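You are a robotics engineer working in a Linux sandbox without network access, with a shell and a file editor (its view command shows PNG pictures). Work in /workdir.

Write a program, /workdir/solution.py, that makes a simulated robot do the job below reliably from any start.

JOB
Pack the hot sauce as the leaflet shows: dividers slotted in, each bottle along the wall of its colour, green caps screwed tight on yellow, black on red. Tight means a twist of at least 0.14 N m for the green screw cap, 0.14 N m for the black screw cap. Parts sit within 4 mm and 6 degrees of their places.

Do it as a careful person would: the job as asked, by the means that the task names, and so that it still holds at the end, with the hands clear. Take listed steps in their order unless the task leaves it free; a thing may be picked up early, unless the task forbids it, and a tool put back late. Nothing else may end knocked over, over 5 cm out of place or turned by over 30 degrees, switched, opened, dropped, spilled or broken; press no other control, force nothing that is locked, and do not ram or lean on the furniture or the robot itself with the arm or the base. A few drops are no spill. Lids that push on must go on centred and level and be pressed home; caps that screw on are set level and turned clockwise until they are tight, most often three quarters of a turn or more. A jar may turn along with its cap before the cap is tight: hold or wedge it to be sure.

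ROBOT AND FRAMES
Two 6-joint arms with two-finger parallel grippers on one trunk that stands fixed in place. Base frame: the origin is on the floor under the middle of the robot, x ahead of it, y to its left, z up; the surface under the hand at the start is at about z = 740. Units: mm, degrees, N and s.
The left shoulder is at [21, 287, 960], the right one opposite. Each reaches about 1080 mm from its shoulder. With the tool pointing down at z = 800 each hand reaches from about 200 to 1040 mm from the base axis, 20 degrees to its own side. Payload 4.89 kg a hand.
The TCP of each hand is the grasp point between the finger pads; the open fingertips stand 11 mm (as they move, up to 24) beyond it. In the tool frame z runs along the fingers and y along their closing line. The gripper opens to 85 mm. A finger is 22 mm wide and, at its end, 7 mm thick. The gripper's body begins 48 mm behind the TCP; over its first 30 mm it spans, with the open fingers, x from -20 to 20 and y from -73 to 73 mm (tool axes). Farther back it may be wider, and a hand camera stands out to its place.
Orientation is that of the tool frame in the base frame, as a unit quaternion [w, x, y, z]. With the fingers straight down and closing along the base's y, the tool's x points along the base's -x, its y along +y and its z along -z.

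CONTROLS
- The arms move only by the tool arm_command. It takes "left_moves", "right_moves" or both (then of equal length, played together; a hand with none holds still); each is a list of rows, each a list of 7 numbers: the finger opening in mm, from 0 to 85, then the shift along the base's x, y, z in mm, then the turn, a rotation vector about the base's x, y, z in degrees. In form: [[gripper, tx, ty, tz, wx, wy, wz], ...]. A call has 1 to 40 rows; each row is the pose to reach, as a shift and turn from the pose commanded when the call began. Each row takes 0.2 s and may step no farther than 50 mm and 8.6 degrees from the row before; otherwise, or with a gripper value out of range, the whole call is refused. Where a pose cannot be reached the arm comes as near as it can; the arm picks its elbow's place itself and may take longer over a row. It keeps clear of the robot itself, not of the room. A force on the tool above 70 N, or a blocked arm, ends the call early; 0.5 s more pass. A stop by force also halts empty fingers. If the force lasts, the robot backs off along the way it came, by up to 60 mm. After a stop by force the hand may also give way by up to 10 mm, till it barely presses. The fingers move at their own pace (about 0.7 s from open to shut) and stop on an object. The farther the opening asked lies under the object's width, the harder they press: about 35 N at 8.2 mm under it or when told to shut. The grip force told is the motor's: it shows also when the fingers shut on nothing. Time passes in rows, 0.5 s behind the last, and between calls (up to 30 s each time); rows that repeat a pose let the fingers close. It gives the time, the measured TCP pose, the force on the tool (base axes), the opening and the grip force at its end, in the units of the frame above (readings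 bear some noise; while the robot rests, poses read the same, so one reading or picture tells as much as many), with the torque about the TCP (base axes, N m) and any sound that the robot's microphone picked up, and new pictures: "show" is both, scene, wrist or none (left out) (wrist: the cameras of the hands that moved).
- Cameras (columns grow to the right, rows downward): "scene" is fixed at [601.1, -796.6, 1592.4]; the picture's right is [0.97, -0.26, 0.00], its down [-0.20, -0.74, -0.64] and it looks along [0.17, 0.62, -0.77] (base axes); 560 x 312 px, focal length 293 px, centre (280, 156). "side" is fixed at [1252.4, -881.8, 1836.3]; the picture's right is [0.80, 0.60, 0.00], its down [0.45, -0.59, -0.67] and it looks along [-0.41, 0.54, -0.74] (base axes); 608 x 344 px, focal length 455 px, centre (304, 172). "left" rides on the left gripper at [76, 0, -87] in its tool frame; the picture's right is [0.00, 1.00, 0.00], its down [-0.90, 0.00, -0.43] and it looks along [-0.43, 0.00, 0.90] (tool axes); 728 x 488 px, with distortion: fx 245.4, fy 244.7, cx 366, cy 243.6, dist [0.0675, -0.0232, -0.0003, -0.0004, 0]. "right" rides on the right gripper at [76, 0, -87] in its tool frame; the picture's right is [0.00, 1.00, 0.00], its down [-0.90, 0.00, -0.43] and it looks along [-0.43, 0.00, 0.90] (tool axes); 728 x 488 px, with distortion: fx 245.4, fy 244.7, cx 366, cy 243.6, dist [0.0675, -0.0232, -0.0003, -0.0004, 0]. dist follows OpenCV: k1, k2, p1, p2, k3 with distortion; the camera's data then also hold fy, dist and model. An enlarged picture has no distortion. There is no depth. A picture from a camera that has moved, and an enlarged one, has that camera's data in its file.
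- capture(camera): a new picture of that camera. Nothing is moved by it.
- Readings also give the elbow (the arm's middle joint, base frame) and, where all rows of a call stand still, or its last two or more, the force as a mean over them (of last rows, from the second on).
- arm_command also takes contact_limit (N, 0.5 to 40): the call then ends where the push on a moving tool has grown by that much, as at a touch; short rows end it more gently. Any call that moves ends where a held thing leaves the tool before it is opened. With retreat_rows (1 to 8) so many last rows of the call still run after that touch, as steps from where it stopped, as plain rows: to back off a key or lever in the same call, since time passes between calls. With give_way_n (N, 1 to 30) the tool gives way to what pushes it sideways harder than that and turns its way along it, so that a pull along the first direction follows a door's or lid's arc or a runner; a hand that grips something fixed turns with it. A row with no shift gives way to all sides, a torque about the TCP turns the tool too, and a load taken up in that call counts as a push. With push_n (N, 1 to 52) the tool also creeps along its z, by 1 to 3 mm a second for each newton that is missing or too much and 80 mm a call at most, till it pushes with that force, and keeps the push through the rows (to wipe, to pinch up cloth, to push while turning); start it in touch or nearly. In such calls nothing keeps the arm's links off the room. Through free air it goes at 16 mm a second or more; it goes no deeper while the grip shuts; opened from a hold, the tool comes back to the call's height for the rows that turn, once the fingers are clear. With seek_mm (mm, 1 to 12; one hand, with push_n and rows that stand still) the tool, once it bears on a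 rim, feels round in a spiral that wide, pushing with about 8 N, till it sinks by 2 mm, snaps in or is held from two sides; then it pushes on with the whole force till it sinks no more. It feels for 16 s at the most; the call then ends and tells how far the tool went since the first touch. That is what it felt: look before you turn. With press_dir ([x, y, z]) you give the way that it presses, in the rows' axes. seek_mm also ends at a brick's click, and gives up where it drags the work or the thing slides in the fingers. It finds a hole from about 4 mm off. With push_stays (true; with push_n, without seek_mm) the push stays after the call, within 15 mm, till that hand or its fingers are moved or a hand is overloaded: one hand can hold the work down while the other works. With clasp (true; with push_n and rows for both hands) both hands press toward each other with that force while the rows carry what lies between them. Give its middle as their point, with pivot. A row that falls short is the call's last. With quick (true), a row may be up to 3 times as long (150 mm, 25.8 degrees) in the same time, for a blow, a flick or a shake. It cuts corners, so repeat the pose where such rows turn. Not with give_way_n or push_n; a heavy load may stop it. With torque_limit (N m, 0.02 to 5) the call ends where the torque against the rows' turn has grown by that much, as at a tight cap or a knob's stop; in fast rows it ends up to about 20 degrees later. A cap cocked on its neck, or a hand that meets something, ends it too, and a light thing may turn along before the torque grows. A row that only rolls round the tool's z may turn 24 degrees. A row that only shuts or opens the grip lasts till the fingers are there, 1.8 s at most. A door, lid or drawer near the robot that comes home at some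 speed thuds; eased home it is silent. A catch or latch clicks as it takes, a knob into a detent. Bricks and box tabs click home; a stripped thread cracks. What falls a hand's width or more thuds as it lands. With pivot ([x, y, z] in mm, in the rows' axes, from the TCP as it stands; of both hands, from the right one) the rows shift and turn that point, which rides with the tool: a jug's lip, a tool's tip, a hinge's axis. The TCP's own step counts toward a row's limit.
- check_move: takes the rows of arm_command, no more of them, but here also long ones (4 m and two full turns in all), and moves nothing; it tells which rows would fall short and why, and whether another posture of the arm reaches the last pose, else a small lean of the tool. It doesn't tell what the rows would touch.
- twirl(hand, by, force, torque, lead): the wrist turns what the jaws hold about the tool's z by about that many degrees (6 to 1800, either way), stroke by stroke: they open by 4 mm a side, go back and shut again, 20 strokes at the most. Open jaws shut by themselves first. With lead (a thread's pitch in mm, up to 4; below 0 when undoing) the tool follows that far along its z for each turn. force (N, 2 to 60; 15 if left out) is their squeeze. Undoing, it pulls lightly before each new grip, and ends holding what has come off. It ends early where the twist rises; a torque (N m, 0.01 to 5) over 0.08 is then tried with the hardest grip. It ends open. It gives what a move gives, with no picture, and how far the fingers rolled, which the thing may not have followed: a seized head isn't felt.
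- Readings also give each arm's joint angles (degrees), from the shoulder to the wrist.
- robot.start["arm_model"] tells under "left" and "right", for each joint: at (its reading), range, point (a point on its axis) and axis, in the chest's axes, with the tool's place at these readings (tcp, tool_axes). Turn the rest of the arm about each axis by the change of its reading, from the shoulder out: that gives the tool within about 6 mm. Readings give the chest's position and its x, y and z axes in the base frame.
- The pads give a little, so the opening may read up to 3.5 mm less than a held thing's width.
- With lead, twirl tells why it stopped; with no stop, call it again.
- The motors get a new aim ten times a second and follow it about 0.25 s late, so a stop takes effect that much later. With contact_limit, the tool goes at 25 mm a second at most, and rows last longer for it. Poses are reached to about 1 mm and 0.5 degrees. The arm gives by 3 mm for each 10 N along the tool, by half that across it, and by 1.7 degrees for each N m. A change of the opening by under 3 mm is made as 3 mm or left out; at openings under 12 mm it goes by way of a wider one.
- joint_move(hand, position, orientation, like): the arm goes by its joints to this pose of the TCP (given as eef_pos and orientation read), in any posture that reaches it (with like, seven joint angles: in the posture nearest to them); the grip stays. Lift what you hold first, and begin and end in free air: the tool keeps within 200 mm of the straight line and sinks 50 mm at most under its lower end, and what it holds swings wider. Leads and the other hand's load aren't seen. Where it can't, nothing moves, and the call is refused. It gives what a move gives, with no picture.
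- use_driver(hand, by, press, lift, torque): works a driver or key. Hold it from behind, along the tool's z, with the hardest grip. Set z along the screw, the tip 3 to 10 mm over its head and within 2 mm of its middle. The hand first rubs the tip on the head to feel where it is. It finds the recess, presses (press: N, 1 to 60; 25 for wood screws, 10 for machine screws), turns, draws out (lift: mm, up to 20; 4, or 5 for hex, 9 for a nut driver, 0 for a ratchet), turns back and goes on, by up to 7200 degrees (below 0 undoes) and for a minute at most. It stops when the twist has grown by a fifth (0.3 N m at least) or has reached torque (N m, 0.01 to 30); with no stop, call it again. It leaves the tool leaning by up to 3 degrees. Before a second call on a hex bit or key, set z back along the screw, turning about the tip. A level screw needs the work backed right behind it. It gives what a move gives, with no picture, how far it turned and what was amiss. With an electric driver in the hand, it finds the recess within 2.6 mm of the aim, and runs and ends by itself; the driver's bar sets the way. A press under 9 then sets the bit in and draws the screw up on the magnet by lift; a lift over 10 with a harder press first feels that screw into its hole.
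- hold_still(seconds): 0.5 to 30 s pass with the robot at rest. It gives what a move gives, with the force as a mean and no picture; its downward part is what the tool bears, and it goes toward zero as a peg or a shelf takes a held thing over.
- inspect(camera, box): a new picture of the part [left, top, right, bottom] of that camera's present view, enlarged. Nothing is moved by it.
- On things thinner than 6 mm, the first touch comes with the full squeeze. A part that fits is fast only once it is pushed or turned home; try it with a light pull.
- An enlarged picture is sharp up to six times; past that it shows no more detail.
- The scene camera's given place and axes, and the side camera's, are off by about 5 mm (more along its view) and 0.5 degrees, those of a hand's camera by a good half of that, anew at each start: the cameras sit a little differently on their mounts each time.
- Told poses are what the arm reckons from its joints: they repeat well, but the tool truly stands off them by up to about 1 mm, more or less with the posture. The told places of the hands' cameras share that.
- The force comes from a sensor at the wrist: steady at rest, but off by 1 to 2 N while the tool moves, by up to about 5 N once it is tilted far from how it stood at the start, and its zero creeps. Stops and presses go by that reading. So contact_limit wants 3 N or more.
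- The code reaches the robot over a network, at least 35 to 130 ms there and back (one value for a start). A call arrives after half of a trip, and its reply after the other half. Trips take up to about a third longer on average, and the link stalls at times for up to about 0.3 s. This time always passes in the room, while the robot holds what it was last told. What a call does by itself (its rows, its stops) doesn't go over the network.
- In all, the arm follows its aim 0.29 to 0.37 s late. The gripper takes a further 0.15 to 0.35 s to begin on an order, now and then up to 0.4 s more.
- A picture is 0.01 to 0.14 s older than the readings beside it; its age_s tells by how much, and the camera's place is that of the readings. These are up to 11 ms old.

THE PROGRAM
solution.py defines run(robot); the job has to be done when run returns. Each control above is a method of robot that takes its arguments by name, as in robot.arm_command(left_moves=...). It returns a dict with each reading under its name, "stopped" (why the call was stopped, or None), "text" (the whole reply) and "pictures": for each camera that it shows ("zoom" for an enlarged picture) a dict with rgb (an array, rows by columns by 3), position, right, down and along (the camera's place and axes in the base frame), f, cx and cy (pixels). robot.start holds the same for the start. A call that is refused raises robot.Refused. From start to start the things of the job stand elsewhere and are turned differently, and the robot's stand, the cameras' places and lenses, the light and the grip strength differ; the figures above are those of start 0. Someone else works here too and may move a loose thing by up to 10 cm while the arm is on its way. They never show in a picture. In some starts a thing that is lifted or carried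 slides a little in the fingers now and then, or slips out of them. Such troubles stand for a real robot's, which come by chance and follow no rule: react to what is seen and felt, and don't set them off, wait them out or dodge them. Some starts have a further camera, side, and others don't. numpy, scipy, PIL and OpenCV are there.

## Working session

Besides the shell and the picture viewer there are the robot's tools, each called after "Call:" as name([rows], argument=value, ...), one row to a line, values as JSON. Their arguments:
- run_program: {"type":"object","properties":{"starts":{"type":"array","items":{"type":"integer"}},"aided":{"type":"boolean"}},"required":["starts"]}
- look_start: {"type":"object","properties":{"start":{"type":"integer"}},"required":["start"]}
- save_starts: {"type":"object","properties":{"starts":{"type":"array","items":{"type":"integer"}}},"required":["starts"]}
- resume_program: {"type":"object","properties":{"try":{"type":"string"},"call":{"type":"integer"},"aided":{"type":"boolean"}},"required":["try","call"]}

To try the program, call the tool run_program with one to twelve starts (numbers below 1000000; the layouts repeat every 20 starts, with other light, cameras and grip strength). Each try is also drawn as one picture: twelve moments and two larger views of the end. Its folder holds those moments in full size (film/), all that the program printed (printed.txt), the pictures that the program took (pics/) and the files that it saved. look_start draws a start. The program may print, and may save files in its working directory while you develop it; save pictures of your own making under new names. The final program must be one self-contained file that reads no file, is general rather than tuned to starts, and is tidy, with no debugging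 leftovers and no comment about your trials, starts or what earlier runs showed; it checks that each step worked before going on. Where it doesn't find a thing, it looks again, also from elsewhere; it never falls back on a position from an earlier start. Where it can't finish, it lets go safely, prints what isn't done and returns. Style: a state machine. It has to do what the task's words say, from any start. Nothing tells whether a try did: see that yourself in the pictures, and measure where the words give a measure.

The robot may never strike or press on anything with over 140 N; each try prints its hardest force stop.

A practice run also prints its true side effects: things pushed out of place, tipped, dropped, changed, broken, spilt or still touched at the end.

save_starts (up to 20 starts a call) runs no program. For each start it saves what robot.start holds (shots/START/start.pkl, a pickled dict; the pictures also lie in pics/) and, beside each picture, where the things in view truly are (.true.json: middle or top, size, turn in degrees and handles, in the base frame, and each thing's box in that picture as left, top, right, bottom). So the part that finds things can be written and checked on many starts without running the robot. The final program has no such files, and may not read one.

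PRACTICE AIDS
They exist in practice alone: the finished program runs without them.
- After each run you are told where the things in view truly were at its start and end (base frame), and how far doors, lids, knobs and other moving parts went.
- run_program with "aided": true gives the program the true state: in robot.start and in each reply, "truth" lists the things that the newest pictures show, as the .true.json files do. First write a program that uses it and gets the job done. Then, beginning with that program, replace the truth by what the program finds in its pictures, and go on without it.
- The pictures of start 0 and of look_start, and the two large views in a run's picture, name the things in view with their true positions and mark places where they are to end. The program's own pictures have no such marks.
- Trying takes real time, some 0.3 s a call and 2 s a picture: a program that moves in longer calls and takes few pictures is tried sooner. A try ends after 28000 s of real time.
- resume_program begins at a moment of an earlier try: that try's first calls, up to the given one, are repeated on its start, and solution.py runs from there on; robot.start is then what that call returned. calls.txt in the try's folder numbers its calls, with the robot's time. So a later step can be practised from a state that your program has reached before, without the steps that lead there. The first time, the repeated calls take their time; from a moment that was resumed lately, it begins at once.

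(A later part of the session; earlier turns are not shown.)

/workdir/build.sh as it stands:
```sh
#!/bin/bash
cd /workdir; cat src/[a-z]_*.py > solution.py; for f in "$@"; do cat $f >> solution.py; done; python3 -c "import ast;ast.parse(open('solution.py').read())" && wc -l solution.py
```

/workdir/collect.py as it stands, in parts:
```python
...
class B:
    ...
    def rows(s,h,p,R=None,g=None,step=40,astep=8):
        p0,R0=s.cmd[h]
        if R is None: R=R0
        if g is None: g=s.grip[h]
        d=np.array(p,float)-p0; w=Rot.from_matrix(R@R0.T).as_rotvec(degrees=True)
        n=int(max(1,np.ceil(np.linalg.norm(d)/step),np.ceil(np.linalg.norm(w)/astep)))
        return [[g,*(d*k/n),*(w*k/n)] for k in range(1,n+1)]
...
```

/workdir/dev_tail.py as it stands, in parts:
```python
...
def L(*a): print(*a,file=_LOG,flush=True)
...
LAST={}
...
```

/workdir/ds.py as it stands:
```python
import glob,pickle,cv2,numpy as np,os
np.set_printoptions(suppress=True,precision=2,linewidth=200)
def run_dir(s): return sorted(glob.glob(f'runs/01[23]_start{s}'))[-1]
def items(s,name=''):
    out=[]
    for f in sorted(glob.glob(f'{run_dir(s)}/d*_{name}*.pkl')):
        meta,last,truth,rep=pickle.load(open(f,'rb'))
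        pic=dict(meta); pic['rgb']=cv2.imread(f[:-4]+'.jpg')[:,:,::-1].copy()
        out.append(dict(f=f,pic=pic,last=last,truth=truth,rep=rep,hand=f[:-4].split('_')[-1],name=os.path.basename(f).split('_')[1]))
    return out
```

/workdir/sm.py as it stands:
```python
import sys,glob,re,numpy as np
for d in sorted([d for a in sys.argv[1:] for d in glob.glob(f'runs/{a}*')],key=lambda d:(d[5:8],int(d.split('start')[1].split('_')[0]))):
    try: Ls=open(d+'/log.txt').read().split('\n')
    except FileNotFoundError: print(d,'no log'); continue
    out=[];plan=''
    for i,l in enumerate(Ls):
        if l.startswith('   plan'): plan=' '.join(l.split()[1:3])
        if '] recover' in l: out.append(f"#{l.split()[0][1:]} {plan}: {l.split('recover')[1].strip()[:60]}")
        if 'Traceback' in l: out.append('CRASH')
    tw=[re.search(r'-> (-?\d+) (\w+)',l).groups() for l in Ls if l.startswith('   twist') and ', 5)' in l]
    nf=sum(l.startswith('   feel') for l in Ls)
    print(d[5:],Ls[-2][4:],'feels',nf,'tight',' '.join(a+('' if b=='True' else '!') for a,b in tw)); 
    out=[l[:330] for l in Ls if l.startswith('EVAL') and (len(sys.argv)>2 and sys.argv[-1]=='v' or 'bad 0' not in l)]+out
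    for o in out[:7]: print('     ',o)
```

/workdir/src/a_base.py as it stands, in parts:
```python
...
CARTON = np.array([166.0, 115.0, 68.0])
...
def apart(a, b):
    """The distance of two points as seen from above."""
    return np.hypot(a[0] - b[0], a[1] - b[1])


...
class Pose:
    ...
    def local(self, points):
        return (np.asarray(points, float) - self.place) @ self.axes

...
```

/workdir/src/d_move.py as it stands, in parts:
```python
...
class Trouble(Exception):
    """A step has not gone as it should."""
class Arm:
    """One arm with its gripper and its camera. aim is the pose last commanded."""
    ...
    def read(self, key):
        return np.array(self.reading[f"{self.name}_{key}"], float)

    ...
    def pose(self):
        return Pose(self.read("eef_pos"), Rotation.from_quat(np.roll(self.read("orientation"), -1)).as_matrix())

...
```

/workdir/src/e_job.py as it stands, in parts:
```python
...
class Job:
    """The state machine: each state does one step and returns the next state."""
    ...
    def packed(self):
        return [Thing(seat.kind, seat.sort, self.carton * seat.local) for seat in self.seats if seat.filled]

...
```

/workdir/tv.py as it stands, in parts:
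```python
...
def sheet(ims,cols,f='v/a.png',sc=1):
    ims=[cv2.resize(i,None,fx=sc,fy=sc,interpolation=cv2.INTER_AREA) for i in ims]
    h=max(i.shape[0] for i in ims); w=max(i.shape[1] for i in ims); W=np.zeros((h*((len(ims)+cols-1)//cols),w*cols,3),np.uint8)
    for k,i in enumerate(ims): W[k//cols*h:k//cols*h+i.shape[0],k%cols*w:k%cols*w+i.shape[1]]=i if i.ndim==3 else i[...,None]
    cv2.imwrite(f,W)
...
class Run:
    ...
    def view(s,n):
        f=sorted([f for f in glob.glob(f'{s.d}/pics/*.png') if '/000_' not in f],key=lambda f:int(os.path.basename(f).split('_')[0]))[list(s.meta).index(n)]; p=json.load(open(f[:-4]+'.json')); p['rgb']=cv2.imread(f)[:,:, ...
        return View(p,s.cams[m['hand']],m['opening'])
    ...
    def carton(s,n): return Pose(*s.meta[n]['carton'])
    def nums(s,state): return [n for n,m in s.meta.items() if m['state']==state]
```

```bash
cd /workdir && python3 sm.py 025; for s in 6 10 13 17; do echo == $s; grep -A12 "\] recover" runs/025_start$s/log.txt | grep -E "plan|things" | cut -c1-150 | grep plan; done; grep -c "spot" runs/025_*/log.txt
```

```text
025_start6 calls 399 t 759.8 pics 88 feels 40 tight 35 46 35 28 22 29
      #168 yellow bottle: the part slipped out of the fingers
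025_start8 calls 373 t 736.6 pics 79 feels 39 tight 38 27 36 21 45 26
025_start10 calls 402 t 812.5 pics 88 feels 40 tight 46 35 25 25 22 33
      #187 yellow bottle: the part slipped out of the fingers
025_start11 calls 410 t 808.9 pics 88 feels 42 tight 40 26 33 41 28 36
      #359 green cap: no green cap is within reach
025_start13 calls 460 t 889.2 pics 107 feels 42 tight 27 47 36 39 46 40
      #297 green cap: the green cap is not where it was
      #386 green cap: the part slipped out of the fingers
025_start17 calls 435 t 880.9 pics 97 feels 41 tight 38 32 29 35 23 23
      #152 yellow bottle: the part slipped out of the fingers
      #213 yellow bottle: the part slipped out of the fingers
== 6
   plan yellow bottle [ 436.1 -174.4  810. ] right lean 0 roll -1 -> [  0.  -25.5  40. ]
== 10
   plan yellow bottle [575.6 -22.5 810. ] left lean 0 roll -1 -> [ 51.  -25.5  40. ]
== 13
   plan green cap [485.  -32.  748.5] right lean 0 roll 1 -> [ 51.  -25.5 105. ]
   plan green cap [573.  335.5 748.5] left lean 0 roll -6 -> [-51.  -25.5 105. ]
== 17
   plan yellow bottle [ 721.7 -238.   810. ] right lean 0 roll -4 -> [ 51.  -25.5  40. ]
   plan yellow bottle [ 510.7 -530.7  810. ] right lean 0 roll 1 -> [  0.  -25.5  40. ]
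runs/025_start10/log.txt:0
runs/025_start11/log.txt:1
runs/025_start13/log.txt:1
runs/025_start17/log.txt:0
runs/025_start6/log.txt:0
runs/025_start8/log.txt:0
```

```bash
cd /workdir && grep -A48 "^\[386 " runs/025_start13/log.txt | grep -v "pic " | cut -c1-170 | head -42; echo; grep -B12 -A22 "^\[359 .*recover" runs/025_start11/log.txt | grep -v "pic " | cut -c1-200
```

```text
[386 t748 p88 cpu36] recover the part slipped out of the fingers
[388 t751 p88 cpu36] survey 
[407 t776 p96 cpu41] find_dividers 
   carton [694.  -84.5 777. ] -36.6 things ['green cap [573. 336. 748.] 0']
[407 t776 p96 cpu41] choose 
   plan green cap [573.  335.5 748.5] left lean 0 roll -6 -> [-51.  -25.5 105. ]
[407 t776 p96 cpu41] approach 
   measure green cap 0.3 None
[411 t789 p97 cpu41] examine 
   examined [573.7 337.5 755. ] 90 err [ 0.7 -0.5  0. ] yaw -88.0 ttilt 90
[419 t802 p101 cpu42] choose 
   plan green cap [573.7 337.5 755. ] left lean 50 roll -7 -> ('spot', array([570. , 310. , 748.5]), 0)
[419 t802 p101 cpu45] approach 
   measure green cap 0.3 (array([-3.3,  0. ,  0. ]), 'err [-2.6 -0.5  0. ] yaw -88.0 ttilt 90')
[421 t808 p102 cpu45] take 
   feel False at [557.1 337.4 771.4] above goal 0.3
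   held 29.6 34 [ 1.2 -0.3  1.3]
[425 t816 p102 cpu45] set_down 
   feel True at [586.9 310.  765.1] above goal 11.3
[429 t824 p102 cpu45] choose 
   plan green cap [570.  310.  748.5] left lean 0 roll -3 -> [-51.  -25.5 105. ]
[429 t824 p102 cpu45] approach 
   measure green cap 0.99 (array([-0.1, -0. ,  0. ]), 'err [-0.1 -0.   0.5] yaw -36.0 ttilt 0')
[432 t828 p103 cpu45] take 
   feel False at [569.7 309.9 766.1] above goal -0.4
   held 29.6 34 [-0.1 -0.4  0.8]
[436 t835 p103 cpu45] set_on 
   inhand 0.74 [0.1 0.  0.8] err [ 0.3 -0.6 -0.7] yaw -36.2 ttilt 0
   feel True at [637.2 -75.5 904.1] above goal 6.4
[442 t845 p105 cpu45] screw 
   twist (320, 20) {'push_n': 10, 'torque_limit': 0.12} -> 320 False z 901.6 F [ 0.5 -1.5  9.9] Tz 0.020
   feel False at [637.8 -75.3 899.8] above goal -0.2
   held 29.2 34 [ 0.1 -0.9  0.6]
   twist (200, 20) {'push_n': 10, 'torque_limit': 0.08} -> 200 False z 897.9 F [-0.5 -1.1  9.7] Tz 0.010
[451 t873 p105 cpu45] tighten 
   press F [-10.1   7.6  31.7] at [646.3 -81.3 897.6] Tz -0.040
   twist (130, 5) {'torque_limit': 0.2} -> 40 True z 897.3 F [-2.3  1.2  1.9] Tz -0.020
   carton 0.96 err [-0.2  0.4 -0. ] yaw -0.2 ttilt 0
[457 t883 p106 cpu45] check_seat 

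   twist (320, 20) {'push_n': 10, 'torque_limit': 0.12} -> 320 False z 902.1 F [0.6 0.3 8.5] Tz 0.050
   feel False at [806.7 -27.1 900.2] above goal 0.1
   held 29.6 39 [ 0.2 -0.4 -0.4]
   twist (200, 20) {'push_n': 10, 'torque_limit': 0.08} -> 200 False z 898.5 F [ 0.3 -1.6  9.3] Tz 0.020
[352 t700 p73 cpu39] tighten 
   press F [-3.2  0.8 29.5] at [816.8 -28.6 898.5] Tz -0.030
   twist (130, 5) {'torque_limit': 0.2} -> 28 True z 898.4 F [-1.7 -0.9  1.8] Tz -0.030
   carton 1.0 err [ 0.1 -0.4  0.1] yaw 0.1 ttilt 0
[358 t708 p74 cpu39] check_seat 
[359 t708 p75 cpu39] choose 
[359 t708 p75 cpu39] recover no green cap is within reach
[360 t710 p75 cpu39] survey 
[380 t738 p83 cpu44] find_dividers 
   carton [800.9 -51.3 777.1] 164.1 things ['green cap [ 570. -478.  748.] 0']
[380 t738 p83 cpu44] choose 
   plan green cap [ 570.  -477.5  748.5] right lean 0 roll 7 -> [ 51.  -25.5 105. ]
[380 t738 p83 cpu44] approach 
   measure green cap 0.95 (array([-0. ,  0.1,  0. ]), 'err [-1.  -0.4  0.5] yaw 68.0 ttilt 0')
[383 t749 p84 cpu44] take 
   feel False at [ 569.6 -477.5  766.8] above goal 0.3
   held 29.3 39 [-0.8 -0.8  1.6]
[387 t756 p84 cpu44] set_on 
   inhand 0.73 [-2.1  0.   0.9] err [-0.6  0.3  0.1] yaw 53.0 ttilt 0
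   feel True at [759.9 -13.4 904.7] above goal 6.7
[393 t769 p86 cpu44] screw 
   twist (320, 20) {'push_n': 10, 'torque_limit': 0.12} -> 320 False z 902.2 F [0.6 0.5 9.6] Tz 0.000
   feel False at [757.8 -13.2 900.4] above goal 0.3
   held 29.6 39 [-0.4 -0.9  1.5]
   twist (200, 20) {'push_n': 10, 'torque_limit': 0.08} -> 200 False z 899.3 F [ 1.  -1.6  9.9] Tz 0.020
[402 t795 p86 cpu44] tighten 
```

Call:
run_program(starts=[22,24,25,29,33,38,45,46], aided=true)

```text
start 22: the program ran to its end; ended at 862 s after 429 calls; force stops 0; side effects: none; picture: runs/026_start22/film.png
truly, at the start (base frame, mm): sauce carton middle [663.0, 5.0, 777.0], turned -106.0 degrees; long divider middle [807.0, 300.0, 776.0], turned -90.0 degrees; short divider middle [765.0, 300.0, 776.0], turned -90.0 degrees; short divider middle [723.0, 300.0, 776.0], turned -90.0 degrees; yellow sauce bottle middle [740.0, -266.0, 810.0], turned -159.0 degrees; yellow sauce bottle middle [532.0, -225.0, 810.0], turned -152.0 degrees; yellow sauce bottle middle [803.0, -508.0, 810.0], turned -30.0 degrees; red sauce bottle middle [829.0, -240.0, 810.0], turned -111.0 degrees; red sauce bottle middle [836.0, -125.0, 810.0], turned 41.0 degrees; red sauce bottle middle [573.0, -354.0, 810.0], turned 159.0 degrees; green screw cap middle [632.0, 368.0, 748.0], turned 55.0 degrees; green screw cap middle [660.0, -227.0, 748.0], turned 109.0 degrees; green screw cap middle [863.0, 138.0, 748.0], turned -180.0 degrees; black screw cap middle [590.0, 253.0, 748.0], turned -4.0 degrees; black screw cap middle [526.0, -127.0, 748.0], turned -135.0 degrees; black screw cap middle [587.0, 180.0, 748.0], turned 112.0 degrees
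truly, at the end (base frame, mm): sauce carton middle [665.0, 8.0, 777.0], turned -107.0 degrees; long divider middle [665.0, 8.0, 779.0], turned 73.0 degrees; short divider middle [673.0, 33.0, 779.0], turned 163.0 degrees; short divider middle [658.0, -17.0, 779.0], turned 163.0 degrees; yellow sauce bottle middle [640.0, 17.0, 817.0], turned -161.0 degrees; yellow sauce bottle middle [654.0, 63.0, 817.0], turned -151.0 degrees; yellow sauce bottle middle [625.0, -31.0, 817.0], turned -8.0 degrees; red sauce bottle middle [688.0, 2.0, 817.0], turned -104.0 degrees; red sauce bottle middle [705.0, 48.0, 817.0], turned 37.0 degrees; red sauce bottle middle [674.0, -46.0, 817.0], turned 158.0 degrees; green screw cap middle [640.0, 17.0, 882.0], turned 143.0 degrees; green screw cap middle [654.0, 63.0, 882.0], turned 97.0 degrees; green screw cap middle [625.0, -31.0, 882.0], turned 138.0 degrees; black screw cap middle [688.0, 2.0, 882.0], turned -58.0 degrees; black screw cap middle [705.0, 48.0, 882.0], turned -154.0 degrees; black screw cap middle [674.0, -46.0, 882.0], turned 61.0 degrees
Trouble: the part slipped out of the fingers
The hot sauce is packed.

start 24: the program ran to its end; ended at 837 s after 443 calls; force stops 0; side effects: none; picture: runs/026_start24/film.png
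truly, at the start (base frame, mm): sauce carton middle [702.0, 37.0, 777.0], turned 0.0 degrees; long divider middle [807.0, 350.0, 776.0], turned -90.0 degrees; short divider middle [765.0, 350.0, 776.0], turned -90.0 degrees; short divider middle [723.0, 350.0, 776.0], turned -90.0 degrees; yellow sauce bottle middle [832.0, -105.0, 810.0], turned -164.0 degrees; yellow sauce bottle middle [638.0, -151.0, 810.0], turned 108.0 degrees; yellow sauce bottle middle [719.0, -156.0, 810.0], turned -66.0 degrees; red sauce bottle middle [552.0, -238.0, 810.0], turned -76.0 degrees; red sauce bottle middle [563.0, 145.0, 810.0], turned -99.0 degrees; red sauce bottle middle [804.0, -223.0, 810.0], turned -173.0 degrees; green screw cap middle [599.0, 331.0, 748.0], turned 103.0 degrees; green screw cap middle [520.0, -136.0, 748.0], turned -145.0 degrees; green screw cap middle [832.0, 161.0, 748.0], turned -41.0 degrees; black screw cap middle [767.0, 212.0, 748.0], turned 119.0 degrees; black screw cap middle [519.0, 38.0, 748.0], turned 13.0 degrees; black screw cap middle [546.0, 405.0, 748.0], turned -75.0 degrees
truly, at the end (base frame, mm): sauce carton middle [702.0, 36.0, 777.0], turned 0.0 degrees; long divider middle [703.0, 36.0, 779.0], turned -180.0 degrees; short divider middle [767.0, 350.0, 776.0], turned -90.0 degrees; short divider middle [744.0, 350.0, 778.0], turned -90.0 degrees; yellow sauce bottle middle [832.0, -105.0, 810.0], turned -164.0 degrees; yellow sauce bottle middle [638.0, -151.0, 810.0], turned 108.0 degrees; yellow sauce bottle middle [719.0, -156.0, 810.0], turned -66.0 degrees; red sauce bottle middle [552.0, -238.0, 810.0], turned -76.0 degrees; red sauce bottle middle [563.0, 145.0, 810.0], turned -99.0 degrees; red sauce bottle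 middle [804.0, -223.0, 810.0], turned -173.0 degrees; green screw cap middle [599.0, 331.0, 748.0], turned 103.0 degrees; green screw cap middle [520.0, -136.0, 748.0], turned -145.0 degrees; green screw cap middle [832.0, 161.0, 748.0], turned -41.0 degrees; black screw cap middle [767.0, 212.0, 748.0], turned 119.0 degrees; black screw cap middle [519.0, 38.0, 748.0], turned 13.0 degrees; black screw cap middle [546.0, 405.0, 748.0], turned -75.0 degrees
Trouble: the part slipped out of the fingers
Trouble: the part slipped out of the fingers
Trouble: the short divider cannot be reached for something in the way
Trouble: the short divider cannot be reached for something in the way
Trouble: the short divider cannot be reached for something in the way
Trouble: the short divider cannot be reached for something in the way
Trouble: the short divider cannot be reached for something in the way
Trouble: the short divider is getting no nearer to its place
Trouble: the short divider cannot be reached for something in the way
Trouble: the short divider cannot be reached for something in the way
Trouble: the short divider cannot be reached for something in the way
Trouble: the short divider cannot be reached for something in the way
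Trouble: the short divider cannot be reached for something in the way
Not done: short divider, short divider, red bottle, red bottle, red bottle, yellow bottle, yellow bottle, yellow bottle, black cap, black cap, black cap, green cap, green cap, green cap (the short divider cannot be reached for something in the way).

start 25: the program ran to its end; ended at 721 s after 372 calls; force stops 0; side effects: none; picture: runs/026_start25/film.png
truly, at the start (base frame, mm): sauce carton middle [637.0, -64.0, 777.0], turned 157.0 degrees; long divider middle [757.0, 200.0, 776.0], turned -90.0 degrees; short divider middle [715.0, 200.0, 776.0], turned -90.0 degrees; short divider middle [673.0, 200.0, 776.0], turned -90.0 degrees; yellow sauce bottle middle [753.0, -325.0, 810.0], turned 146.0 degrees; yellow sauce bottle middle [852.0, -460.0, 810.0], turned 8.0 degrees; yellow sauce bottle middle [472.0, -28.0, 810.0], turned -15.0 degrees; red sauce bottle middle [491.0, -513.0, 810.0], turned -69.0 degrees; red sauce bottle middle [654.0, -311.0, 810.0], turned -5.0 degrees; red sauce bottle middle [679.0, -476.0, 810.0], turned -25.0 degrees; green screw cap middle [796.0, 73.0, 748.0], turned 172.0 degrees; green screw cap middle [677.0, -390.0, 748.0], turned 113.0 degrees; green screw cap middle [471.0, 131.0, 748.0], turned -40.0 degrees; black screw cap middle [594.0, 275.0, 748.0], turned -124.0 degrees; black screw cap middle [539.0, -272.0, 748.0], turned -156.0 degrees; black screw cap middle [573.0, 95.0, 748.0], turned -80.0 degrees
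truly, at the end (base frame, mm): sauce carton middle [642.0, -65.0, 777.0], turned 156.0 degrees; long divider middle [642.0, -65.0, 779.0], turned -24.0 degrees; short divider middle [619.0, -55.0, 779.0], turned -114.0 degrees; short divider middle [666.0, -75.0, 779.0], turned -114.0 degrees; yellow sauce bottle middle [608.0, -21.0, 817.0], turned 149.0 degrees; yellow sauce bottle middle [654.0, -41.0, 817.0], turned 32.0 degrees; yellow sauce bottle middle [698.0, -61.0, 817.0], turned -39.0 degrees; red sauce bottle middle [677.0, -109.0, 817.0], turned -33.0 degrees; red sauce bottle middle [586.0, -68.0, 817.0], turned -6.0 degrees; red sauce bottle middle [633.0, -88.0, 817.0], turned -21.0 degrees; green screw cap middle [608.0, -21.0, 882.0], turned 134.0 degrees; green screw cap middle [654.0, -41.0, 882.0], turned 125.0 degrees; green screw cap middle [698.0, -61.0, 882.0], turned -83.0 degrees; black screw cap middle [633.0, -88.0, 882.0], turned 165.0 degrees; black screw cap middle [586.0, -68.0, 882.0], turned -162.0 degrees; black screw cap middle [677.0, -109.0, 882.0], turned -133.0 degrees
The hot sauce is packed.

start 29: the program ran to its end; ended at 737 s after 375 calls; force stops 0; side effects: none; picture: runs/026_start29/film.png
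truly, at the start (base frame, mm): sauce carton middle [584.0, -37.0, 777.0], turned -91.0 degrees; long divider middle [707.0, 300.0, 776.0], turned -90.0 degrees; short divider middle [665.0, 300.0, 776.0], turned -90.0 degrees; short divider middle [623.0, 300.0, 776.0], turned -90.0 degrees; yellow sauce bottle middle [551.0, -294.0, 810.0], turned 19.0 degrees; yellow sauce bottle middle [640.0, -310.0, 810.0], turned 26.0 degrees; yellow sauce bottle middle [746.0, -195.0, 810.0], turned -67.0 degrees; red sauce bottle middle [720.0, -2.0, 810.0], turned 77.0 degrees; red sauce bottle middle [591.0, -204.0, 810.0], turned 14.0 degrees; red sauce bottle middle [664.0, -392.0, 810.0], turned 176.0 degrees; green screw cap middle [558.0, 323.0, 748.0], turned -31.0 degrees; green screw cap middle [659.0, -525.0, 748.0], turned -168.0 degrees; green screw cap middle [404.0, 45.0, 748.0], turned 55.0 degrees; black screw cap middle [533.0, 405.0, 748.0], turned -54.0 degrees; black screw cap middle [433.0, -234.0, 748.0], turned 131.0 degrees; black screw cap middle [434.0, -46.0, 748.0], turned -3.0 degrees
truly, at the end (base frame, mm): sauce carton middle [588.0, -32.0, 777.0], turned -92.0 degrees; long divider middle [589.0, -33.0, 779.0], turned 88.0 degrees; short divider middle [589.0, -7.0, 779.0], turned 178.0 degrees; short divider middle [588.0, -58.0, 779.0], turned 178.0 degrees; yellow sauce bottle middle [564.0, -30.0, 817.0], turned 22.0 degrees; yellow sauce bottle middle [562.0, -80.0, 817.0], turned 17.0 degrees; yellow sauce bottle middle [566.0, 18.0, 817.0], turned -55.0 degrees; red sauce bottle middle [611.0, -85.0, 817.0], turned 36.0 degrees; red sauce bottle middle [617.0, 17.0, 817.0], turned 22.0 degrees; red sauce bottle middle [613.0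, -32.0, 817.0], turned -165.0 degrees; green screw cap middle [564.0, -30.0, 882.0], turned -95.0 degrees; green screw cap middle [566.0, 18.0, 882.0], turned -139.0 degrees; green screw cap middle [562.0, -80.0, 882.0], turned -1.0 degrees; black screw cap middle [611.0, -85.0, 882.0], turned -154.0 degrees; black screw cap middle [613.0, -32.0, 882.0], turned 103.0 degrees; black screw cap middle [617.0, 17.0, 882.0], turned -21.0 degrees
The hot sauce is packed.

start 33: the program ran to its end; ended at 959 s after 500 calls; force stops 0; side effects: none; picture: runs/026_start33/film.png
truly, at the start (base frame, mm): sauce carton middle [696.0, -88.0, 777.0], turned -35.0 degrees; long divider middle [807.0, 200.0, 776.0], turned -90.0 degrees; short divider middle [765.0, 200.0, 776.0], turned -90.0 degrees; short divider middle [723.0, 200.0, 776.0], turned -90.0 degrees; yellow sauce bottle middle [604.0, -408.0, 810.0], turned 105.0 degrees; yellow sauce bottle middle [760.0, -457.0, 810.0], turned -114.0 degrees; yellow sauce bottle middle [676.0, -310.0, 810.0], turned 106.0 degrees; red sauce bottle middle [890.0, -537.0, 810.0], turned -98.0 degrees; red sauce bottle middle [676.0, -492.0, 810.0], turned -82.0 degrees; red sauce bottle middle [842.0, -237.0, 810.0], turned 122.0 degrees; green screw cap middle [507.0, 24.0, 748.0], turned 81.0 degrees; green screw cap middle [515.0, -90.0, 748.0], turned 118.0 degrees; green screw cap middle [576.0, 330.0, 748.0], turned -177.0 degrees; black screw cap middle [843.0, -58.0, 748.0], turned -157.0 degrees; black screw cap middle [751.0, -293.0, 748.0], turned 90.0 degrees; black screw cap middle [488.0, 185.0, 748.0], turned -108.0 degrees
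truly, at the end (base frame, mm): sauce carton middle [698.0, -85.0, 777.0], turned -36.0 degrees; long divider middle [698.0, -85.0, 779.0], turned -37.0 degrees; short divider middle [678.0, -70.0, 779.0], turned 54.0 degrees; short divider middle [719.0, -100.0, 779.0], turned 53.0 degrees; yellow sauce bottle middle [682.0, -105.0, 817.0], turned 97.0 degrees; yellow sauce bottle middle [722.0, -135.0, 817.0], turned -107.0 degrees; yellow sauce bottle middle [643.0, -76.0, 817.0], turned 112.0 degrees; red sauce bottle middle [753.0, -94.0, 817.0], turned -89.0 degrees; red sauce bottle middle [712.0, -63.0, 817.0], turned -64.0 degrees; red sauce bottle middle [672.0, -35.0, 817.0], turned 131.0 degrees; green screw cap middle [682.0, -105.0, 882.0], turned 27.0 degrees; green screw cap middle [722.0, -135.0, 882.0], turned 89.0 degrees; green screw cap middle [643.0, -76.0, 882.0], turned 127.0 degrees; black screw cap middle [672.0, -35.0, 882.0], turned -43.0 degrees; black screw cap middle [712.0, -63.0, 882.0], turned 79.0 degrees; black screw cap middle [753.0, -94.0, 882.0], turned -153.0 degrees
Trouble: the part slipped out of the fingers
Trouble: the part slipped out of the fingers
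Trouble: the part slipped out of the fingers
Trouble: the green cap is not where it was
The hot sauce is packed.

start 38: the program ran to its end; ended at 721 s after 376 calls; force stops 0; side effects: none; picture: runs/026_start38/film.png
truly, at the start (base frame, mm): sauce carton middle [630.0, -23.0, 777.0], turned 56.0 degrees; long divider middle [707.0, 300.0, 776.0], turned -90.0 degrees; short divider middle [665.0, 300.0, 776.0], turned -90.0 degrees; short divider middle [623.0, 300.0, 776.0], turned -90.0 degrees; yellow sauce bottle middle [625.0, -208.0, 810.0], turned -93.0 degrees; yellow sauce bottle middle [433.0, -88.0, 810.0], turned -157.0 degrees; yellow sauce bottle middle [565.0, -329.0, 810.0], turned 8.0 degrees; red sauce bottle middle [537.0, -207.0, 810.0], turned 66.0 degrees; red sauce bottle middle [421.0, 36.0, 810.0], turned -124.0 degrees; red sauce bottle middle [649.0, -446.0, 810.0], turned -11.0 degrees; green screw cap middle [436.0, 131.0, 748.0], turned -84.0 degrees; green screw cap middle [744.0, -262.0, 748.0], turned 89.0 degrees; green screw cap middle [574.0, 202.0, 748.0], turned -69.0 degrees; black screw cap middle [501.0, 213.0, 748.0], turned 121.0 degrees; black screw cap middle [408.0, -260.0, 748.0], turned 92.0 degrees; black screw cap middle [693.0, 164.0, 748.0], turned 37.0 degrees
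truly, at the end (base frame, mm): sauce carton middle [631.0, -22.0, 777.0], turned 56.0 degrees; long divider middle [631.0, -23.0, 779.0], turned -125.0 degrees; short divider middle [645.0, -1.0, 779.0], turned 146.0 degrees; short divider middle [616.0, -44.0, 779.0], turned 146.0 degrees; yellow sauce bottle middle [681.0, 4.0, 817.0], turned -93.0 degrees; yellow sauce bottle middle [652.0, -37.0, 817.0], turned -177.0 degrees; yellow sauce bottle middle [623.0, -78.0, 817.0], turned 7.0 degrees; red sauce bottle middle [639.0, 32.0, 817.0], turned 60.0 degrees; red sauce bottle middle [611.0, -9.0, 817.0], turned -160.0 degrees; red sauce bottle middle [580.0, -49.0, 817.0], turned 5.0 degrees; green screw cap middle [681.0, 4.0, 882.0], turned -115.0 degrees; green screw cap middle [652.0, -37.0, 882.0], turned 86.0 degrees; green screw cap middle [623.0, -78.0, 882.0], turned -154.0 degrees; black screw cap middle [611.0, -9.0, 882.0], turned 68.0 degrees; black screw cap middle [639.0, 32.0, 882.0], turned 93.0 degrees; black screw cap middle [580.0, -49.0, 882.0], turned 44.0 degrees
The hot sauce is packed.

start 45: the program ran to its end; ended at 705 s after 372 calls; force stops 0; side effects: none; picture: runs/026_start45/film.png
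truly, at the start (base frame, mm): sauce carton middle [637.0, -64.0, 777.0], turned 157.0 degrees; long divider middle [757.0, 200.0, 776.0], turned -90.0 degrees; short divider middle [715.0, 200.0, 776.0], turned -90.0 degrees; short divider middle [673.0, 200.0, 776.0], turned -90.0 degrees; yellow sauce bottle middle [753.0, -325.0, 810.0], turned 146.0 degrees; yellow sauce bottle middle [852.0, -460.0, 810.0], turned 8.0 degrees; yellow sauce bottle middle [472.0, -28.0, 810.0], turned -15.0 degrees; red sauce bottle middle [491.0, -513.0, 810.0], turned -69.0 degrees; red sauce bottle middle [654.0, -311.0, 810.0], turned -5.0 degrees; red sauce bottle middle [679.0, -476.0, 810.0], turned -25.0 degrees; green screw cap middle [796.0, 73.0, 748.0], turned 172.0 degrees; green screw cap middle [677.0, -390.0, 748.0], turned 113.0 degrees; green screw cap middle [471.0, 131.0, 748.0], turned -40.0 degrees; black screw cap middle [594.0, 275.0, 748.0], turned -124.0 degrees; black screw cap middle [539.0, -272.0, 748.0], turned -156.0 degrees; black screw cap middle [573.0, 95.0, 748.0], turned -80.0 degrees
truly, at the end (base frame, mm): sauce carton middle [639.0, -65.0, 777.0], turned 156.0 degrees; long divider middle [640.0, -65.0, 779.0], turned -24.0 degrees; short divider middle [616.0, -55.0, 779.0], turned -114.0 degrees; short divider middle [662.0, -76.0, 779.0], turned -114.0 degrees; yellow sauce bottle middle [604.0, -22.0, 817.0], turned 153.0 degrees; yellow sauce bottle middle [651.0, -43.0, 817.0], turned 26.0 degrees; yellow sauce bottle middle [695.0, -63.0, 817.0], turned -43.0 degrees; red sauce bottle middle [674.0, -110.0, 817.0], turned -45.0 degrees; red sauce bottle middle [583.0, -68.0, 817.0], turned 0.0 degrees; red sauce bottle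 middle [630.0, -89.0, 817.0], turned -15.0 degrees; green screw cap middle [604.0, -22.0, 882.0], turned 137.0 degrees; green screw cap middle [651.0, -43.0, 882.0], turned 127.0 degrees; green screw cap middle [695.0, -63.0, 882.0], turned -83.0 degrees; black screw cap middle [630.0, -89.0, 882.0], turned 167.0 degrees; black screw cap middle [583.0, -68.0, 882.0], turned -158.0 degrees; black screw cap middle [674.0, -110.0, 882.0], turned -149.0 degrees
The hot sauce is packed.

start 46: the program ran to its end; ended at 778 s after 402 calls; force stops 0; side effects: none; picture: runs/026_start46/film.png
truly, at the start (base frame, mm): sauce carton middle [594.0, 19.0, 777.0], turned 106.0 degrees; long divider middle [707.0, 250.0, 776.0], turned -90.0 degrees; short divider middle [665.0, 250.0, 776.0], turned -90.0 degrees; short divider middle [623.0, 250.0, 776.0], turned -90.0 degrees; yellow sauce bottle middle [436.0, -175.0, 810.0], turned -45.0 degrees; yellow sauce bottle middle [525.0, -406.0, 810.0], turned 22.0 degrees; yellow sauce bottle middle [737.0, -7.0, 810.0], turned -106.0 degrees; red sauce bottle middle [746.0, -432.0, 810.0], turned -36.0 degrees; red sauce bottle middle [729.0, -241.0, 810.0], turned 32.0 degrees; red sauce bottle middle [535.0, -249.0, 810.0], turned 85.0 degrees; green screw cap middle [403.0, 262.0, 748.0], turned 74.0 degrees; green screw cap middle [443.0, -340.0, 748.0], turned -49.0 degrees; green screw cap middle [554.0, 236.0, 748.0], turned -141.0 degrees; black screw cap middle [417.0, -5.0, 748.0], turned -127.0 degrees; black screw cap middle [397.0, -60.0, 748.0], turned -96.0 degrees; black screw cap middle [466.0, 343.0, 748.0], turned -4.0 degrees
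truly, at the end (base frame, mm): sauce carton middle [595.0, 20.0, 777.0], turned 105.0 degrees; long divider middle [595.0, 19.0, 779.0], turned -75.0 degrees; short divider middle [588.0, 44.0, 779.0], turned 15.0 degrees; short divider middle [601.0, -5.0, 779.0], turned 15.0 degrees; yellow sauce bottle middle [620.0, 25.0, 817.0], turned -47.0 degrees; yellow sauce bottle middle [631.0, -22.0, 817.0], turned 40.0 degrees; yellow sauce bottle middle [608.0, 74.0, 817.0], turned -104.0 degrees; red sauce bottle middle [582.0, -36.0, 817.0], turned -5.0 degrees; red sauce bottle middle [570.0, 12.0, 817.0], turned 44.0 degrees; red sauce bottle middle [559.0, 61.0, 817.0], turned 100.0 degrees; green screw cap middle [620.0, 25.0, 882.0], turned 25.0 degrees; green screw cap middle [608.0, 74.0, 882.0], turned -25.0 degrees; green screw cap middle [631.0, -22.0, 882.0], turned 151.0 degrees; black screw cap middle [582.0, -36.0, 882.0], turned -167.0 degrees; black screw cap middle [559.0, 61.0, 882.0], turned -119.0 degrees; black screw cap middle [570.0, 12.0, 882.0], turned -74.0 degrees
Trouble: the part slipped out of the fingers
The hot sauce is packed.
```

```bash
cd /workdir && python3 sm.py 026 | cut -c1-130 | grep -v "slipped"; grep -v "pic " runs/026_start24/log.txt | awk '/recover/{c++} c>=1 && c<4' | cut -c1-260 | grep -vE "survey|choose|approach|take" | head -24; python3 - <<'E'
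from tv import *
R=Run('026_start24'); ns=R.nums('find_dividers'); print(ns[:9]); print([t for t in R.meta[ns[6]]['truth'] if 'short' in t['name']])
sheet([R.view(n).raw[:,:,::-1] for n in ns[6:9]],3,sc=0.65)
E
```

```text
026_start22 calls 428 t 861.6 pics 94 feels 42 tight 35 38 26 44 24 36
026_start24 calls 442 t 837.3 pics 165 feels 15 tight 
      EVAL bad 14 1.0,0.0,0.0|67.5,314.0,-1.0 t45|16.5,314.0,-1.0 t45|-88.0,83.5,-7.0 t2|-139.0,83.5,-7.0 t2|-190.0,83.5,-7.0 t2|-
      #136 short divider: the short divider cannot be reached for something in the way
      #167 short divider: the short divider cannot be reached for something in the way
      #198 short divider: the short divider cannot be reached for something in the way
      #229 short divider: the short divider cannot be reached for something in the way
026_start25 calls 371 t 721.4 pics 79 feels 39 tight 28 30 43 28 41 37
026_start29 calls 374 t 736.8 pics 79 feels 39 tight 19 32 77 27 47 32
026_start33 calls 499 t 959.2 pics 119 feels 43 tight 30 26 36 33 46 33
      #388 green cap: the green cap is not where it was
026_start38 calls 375 t 721.0 pics 79 feels 39 tight 35 46 28 32 28 30
026_start45 calls 371 t 705.1 pics 79 feels 39 tight 43 28 40 25 41 27
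026_start46 calls 401 t 778.2 pics 88 feels 40 tight 31 33 34 42 31 25
[70 t142 p22 cpu22] recover the part slipped out of the fingers
[90 t169 p30 cpu28] find_dividers 
   carton [702.6  36.8 777. ] 0.2 things ['red bottle [ 805. -223.  810.] 0', 'red bottle [ 552. -237.  810.] 0', 'red bottle [564. 146. 810.] 0', 'yellow bottle [ 833. -105.  810.] 0', 'yellow bottle [ 638. -151.  810.] 0', 'yellow bottle [ 719. -156.  810.] 
   plan short divider [728.1 348.6 775.4] left lean 0 roll 85 -> [-25.5   0.    2. ]
   measure short divider 1.0 (array([0.1, 0.2, 0. ]), 'err [ 3.2 -0.2 -0.6] yaw 0.0 ttilt 5')
   feel False at [727.5 348.5 811.2] above goal -0.2
   held 3.2 32 [-8.  -0.3  1.2]
[104 t203 p34 cpu31] recover the part slipped out of the fingers
[124 t230 p42 cpu36] find_dividers 
   carton [702.7  36.8 777. ] 0.3 things ['red bottle [ 804. -223.  810.] 0', 'red bottle [ 552. -237.  810.] 0', 'red bottle [564. 145. 810.] 0', 'yellow bottle [ 833. -105.  810.] 0', 'yellow bottle [ 638. -151.  810.] 0', 'yellow bottle [ 719. -156.  810.] 
   plan short divider [770.3 350.  775.2] left lean 0 roll 85 -> [-25.5   0.    2. ]
   measure short divider 1.0 (array([ 0.2, -0.2,  0. ]), 'err [ 3.5 -0.2 -0.8] yaw 0.0 ttilt 5')
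   feel True at [769.6 349.2 815.7] above goal 4.5
[136 t261 p46 cpu39] recover the short divider cannot be reached for something in the way
[155 t288 p54 cpu45] find_dividers 
   carton [702.9  36.7 777. ] 0.2 things ['red bottle [ 804. -223.  810.] 0', 'red bottle [ 552. -237.  810.] 0', 'red bottle [564. 145. 810.] 0', 'yellow bottle [ 832. -104.  810.] 0', 'yellow bottle [ 638. -151.  810.] 0', 'yellow bottle [ 719. -156.  810.] 
   plan short divider [770.3 349.9 775.6] left lean 0 roll 85 -> [-25.5   0.    2. ]
   measure short divider 1.0 (array([ 0.5, -0.1,  0. ]), 'err [ 3.8 -0.2 -0.4] yaw -0.0 ttilt 5')
   feel True at [771.2 349.9 816.6] above goal 5.0
[42, 44, 46, 93, 95, 97, 127, 129, 131]
[{'name': 'short divider', 'centre': [767.0, 350.0, 776.0], 'size': [107.0, 3.0, 64.0], 'yaw': -90.0, 'tilt': 5, 'foot_top_z': [744.0, 808.0]}, {'name': 'short divider', 'centre': [744.0, 348.0, 778.0], 'size': [107.0, 3.0, 64.0], 'yaw': -90.0, 'tilt': 45, 'foot_top_z': [754.0, 802.0]}]
```

View /workdir/v/a.png

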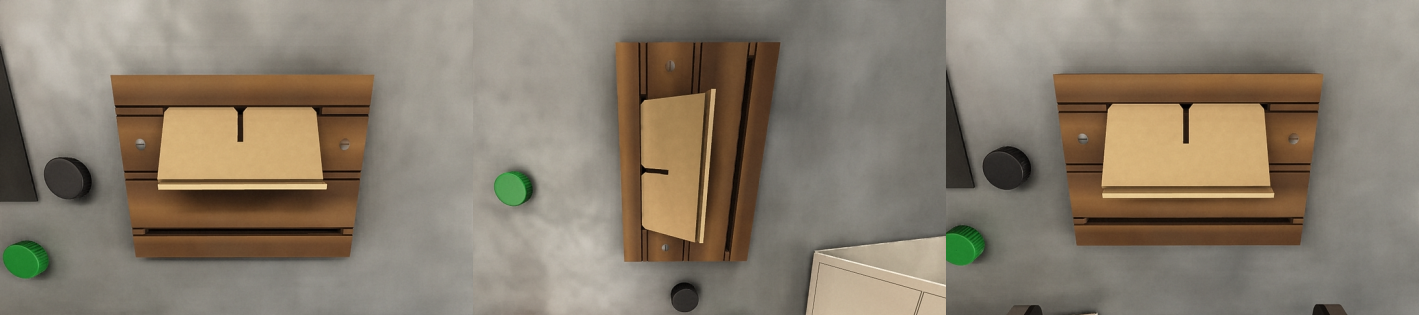

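```bash
cd /workdir; for s in 22 33 46; do echo == $s; awk '/\] recover/{print prev; print; f=1} /   plan/{ if(f){print; if($0!~/spot/) f=0}; prev=$0}' runs/026_start$s/log.txt | cut -c1-130; done; grep -A14 "plan.*spot" runs/026_start22/log.txt | grep -v pic | cut -c1-150
```

```text
== 22
   plan green cap [630.  367.5 748.5] left lean 0 roll 7 -> [  0.  -25.5 105. ]
[353 t711 p75 cpu30] recover the part slipped out of the fingers
   plan green cap [615.5 313.5 748.5] left lean 0 roll -3 -> [  0.  -25.5 105. ]
== 33
   plan yellow bottle [ 603.9 -409.   810. ] right lean 0 roll -2 -> [  0.  -25.5  40. ]
[175 t328 p42 cpu25] recover the part slipped out of the fingers
   plan yellow bottle [ 632.2 -298.8  810. ] right lean 0 roll 1 -> [  0.  -25.5  40. ]
   plan yellow bottle [ 632.2 -298.8  810. ] right lean 0 roll 1 -> [  0.  -25.5  40. ]
[205 t381 p51 cpu33] recover the part slipped out of the fingers
   plan yellow bottle [ 632.7 -298.7  810. ] right lean 0 roll 1 -> [  0.  -25.5  40. ]
   plan yellow bottle [ 760.7 -458.3  810. ] right lean 0 roll -1 -> [ 51.  -25.5  40. ]
[249 t458 p64 cpu42] recover the part slipped out of the fingers
   plan yellow bottle [ 731.5 -211.7  810. ] right lean 0 roll -6 -> [ 51.  -25.5  40. ]
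   plan green cap [515.  -90.  748.5] right lean 0 roll -7 -> [ 51.  -25.5 105. ]
[388 t732 p96 cpu54] recover the green cap is not where it was
   plan green cap [ 507.5 -185.   748.5] right lean 0 roll 3 -> [ 51.  -25.5 105. ]
== 46
   plan red bottle [ 728.3 -239.4  810. ] right lean 0 roll -4 -> [ 0.  25.5 40. ]
[120 t233 p30 cpu24] recover the part slipped out of the fingers
   plan red bottle [ 728.3 -239.8  810. ] right lean 0 roll -4 -> [ 0.  25.5 40. ]
   plan green cap [618.2 315.5 755. ] left lean 50 roll -124 -> ('spot', array([610. , 310. , 748.5]), 0)
[386 t772 p88 cpu41] approach 
   measure green cap 0.23 (array([0. , 1.3, 0. ]), 'err [0.2 1.8 0. ] yaw -88.0 ttilt 90')
[389 t781 p89 cpu41] take 
   feel False at [618.7 330.1 771. ] above goal -0.1
   held 29.1 41 [ 2.9 -1.   1.2]
[393 t789 p89 cpu41] set_down 
   feel True at [625.8 309.4 764.1] above goal 10.2
[397 t799 p89 cpu41] choose 
   plan green cap [610.  310.  748.5] left lean 0 roll -3 -> [  0.  -25.5 105. ]
[397 t799 p89 cpu42] approach 
   measure green cap 0.98 (array([-0.6, -0.6,  0. ]), 'err [-0.6  0.4  0.5] yaw -25.0 ttilt 0')
[400 t803 p90 cpu42] take 
```

```bash
cd /workdir && cat > x_drop.py <<'E'

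# ---- DEV: lets go of parts in mid-carry, to practise the recovery
RNG=None; DROPPED={}
_send=Arm.send
def send(self,rows,**o):
    global RNG
    j=JOB; t=j.transfer
    if self.loaded and t.seat and t.thing.kind in KINDS and not o and LAST['state'] in('insert','set_on') and DROPPED.get(sum(s.filled for s in j.seats)) is None and len(rows)>3:
        RNG=RNG or np.random.default_rng(int(abs(j.robot.start['pictures']['left']['rgb'].astype(int).sum()))+SEED)
        P=[self.aim.place+np.array(r[:3]) for r in rows]
        ok=[k for k,p in enumerate(P) if k>1 and (np.abs(j.carton.local(p))[:2]>CARTON[:2]/2+OFF).any()]
        DROPPED[sum(s.filled for s in j.seats)]=1
        if ok:
            k=RNG.choice(ok); w=t.grip.width+8
            mv=[[0.0 if i<k-2 else w,*map(float,r)] for i,r in enumerate(rows[:k+2])]
            self.reading=self.robot.arm_command(**{f'{self.name}_moves':mv}); self.aim=self.pose; self.grip=w; self.loaded=False
            self.robot.hold_still(seconds=1); j.troubles=0
            T=self.robot.capture(camera='scene').get('truth') or []
            T=[x for x in T if t.thing.kind in x['name'] and t.thing.sort in x['name'] and not any(apart(x['centre'],q.pose.place)<8 for q in j.things+j.packed() if q.kind==t.thing.kind)]
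            L('DROP',t.thing,'at',P[k].round(),'->',[(x['centre'],x['tilt']) for x in T])
            raise Trouble('dev drop')
    return _send(self,rows,**o)
Arm.send=send
_choose=Job.choose
def choose(j):
    s=[s for s in j.seats if not s.filled]
    if s and ['divider','bottle','cap'].index(s[0].kind)>max(['divider','bottle','cap'].index(k) for k in KINDS): return j.finish
    if j.troubles>4: return j.give_up
    return _choose(j)
Job.choose=choose
_print=print
def print(*a,**k): _print(*a,**k) if k or 'CRASH' in str(a[0]) else L('PRINT',*a)
E
cat > xd.sh <<'E'
#!/bin/bash
# xd.sh "'bottle'" seed off
cd /workdir; echo "KINDS=($1,); SEED=${2:-0}; OFF=${3:-45}" > /tmp/cfg.py; ./build.sh dev_tail.py x_drop.py /tmp/cfg.py
E
cat > sd.py <<'E'
import sys,glob,re
for d in sorted([d for a in sys.argv[1:] for d in glob.glob(f'runs/{a}*')]):
    Ls=open(d+'/log.txt').read().split('\n'); o=[]
    for l in Ls:
        if l.startswith('DROP'): o.append('\n  '+re.sub(r'\.0|\.','',l[5:]).replace(' bottle','').replace(' cap','').replace(' divider',''))
        elif '] recover' in l and 'dev drop' not in l: o.append(f"#{l.split()[0][1:]}:"+l.split('recover')[1].strip()[-34:]+';')
        elif l.startswith('   plan') and 'spot' in l: o.append('spot'+l.split(',')[-1].strip(' )')+'/'+l.split('lean ')[1].split()[0])
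        elif 'Traceback' in l: o.append('CRASH')
        elif l.startswith('PRINT Not done'): o.append('\n  left %d'%(l.split('(')[0].count(',')+1))
    print(d[5:],' '.join(o))
E
chmod +x xd.sh; ./xd.sh "'bottle'"
```

```text
1588 solution.py
```

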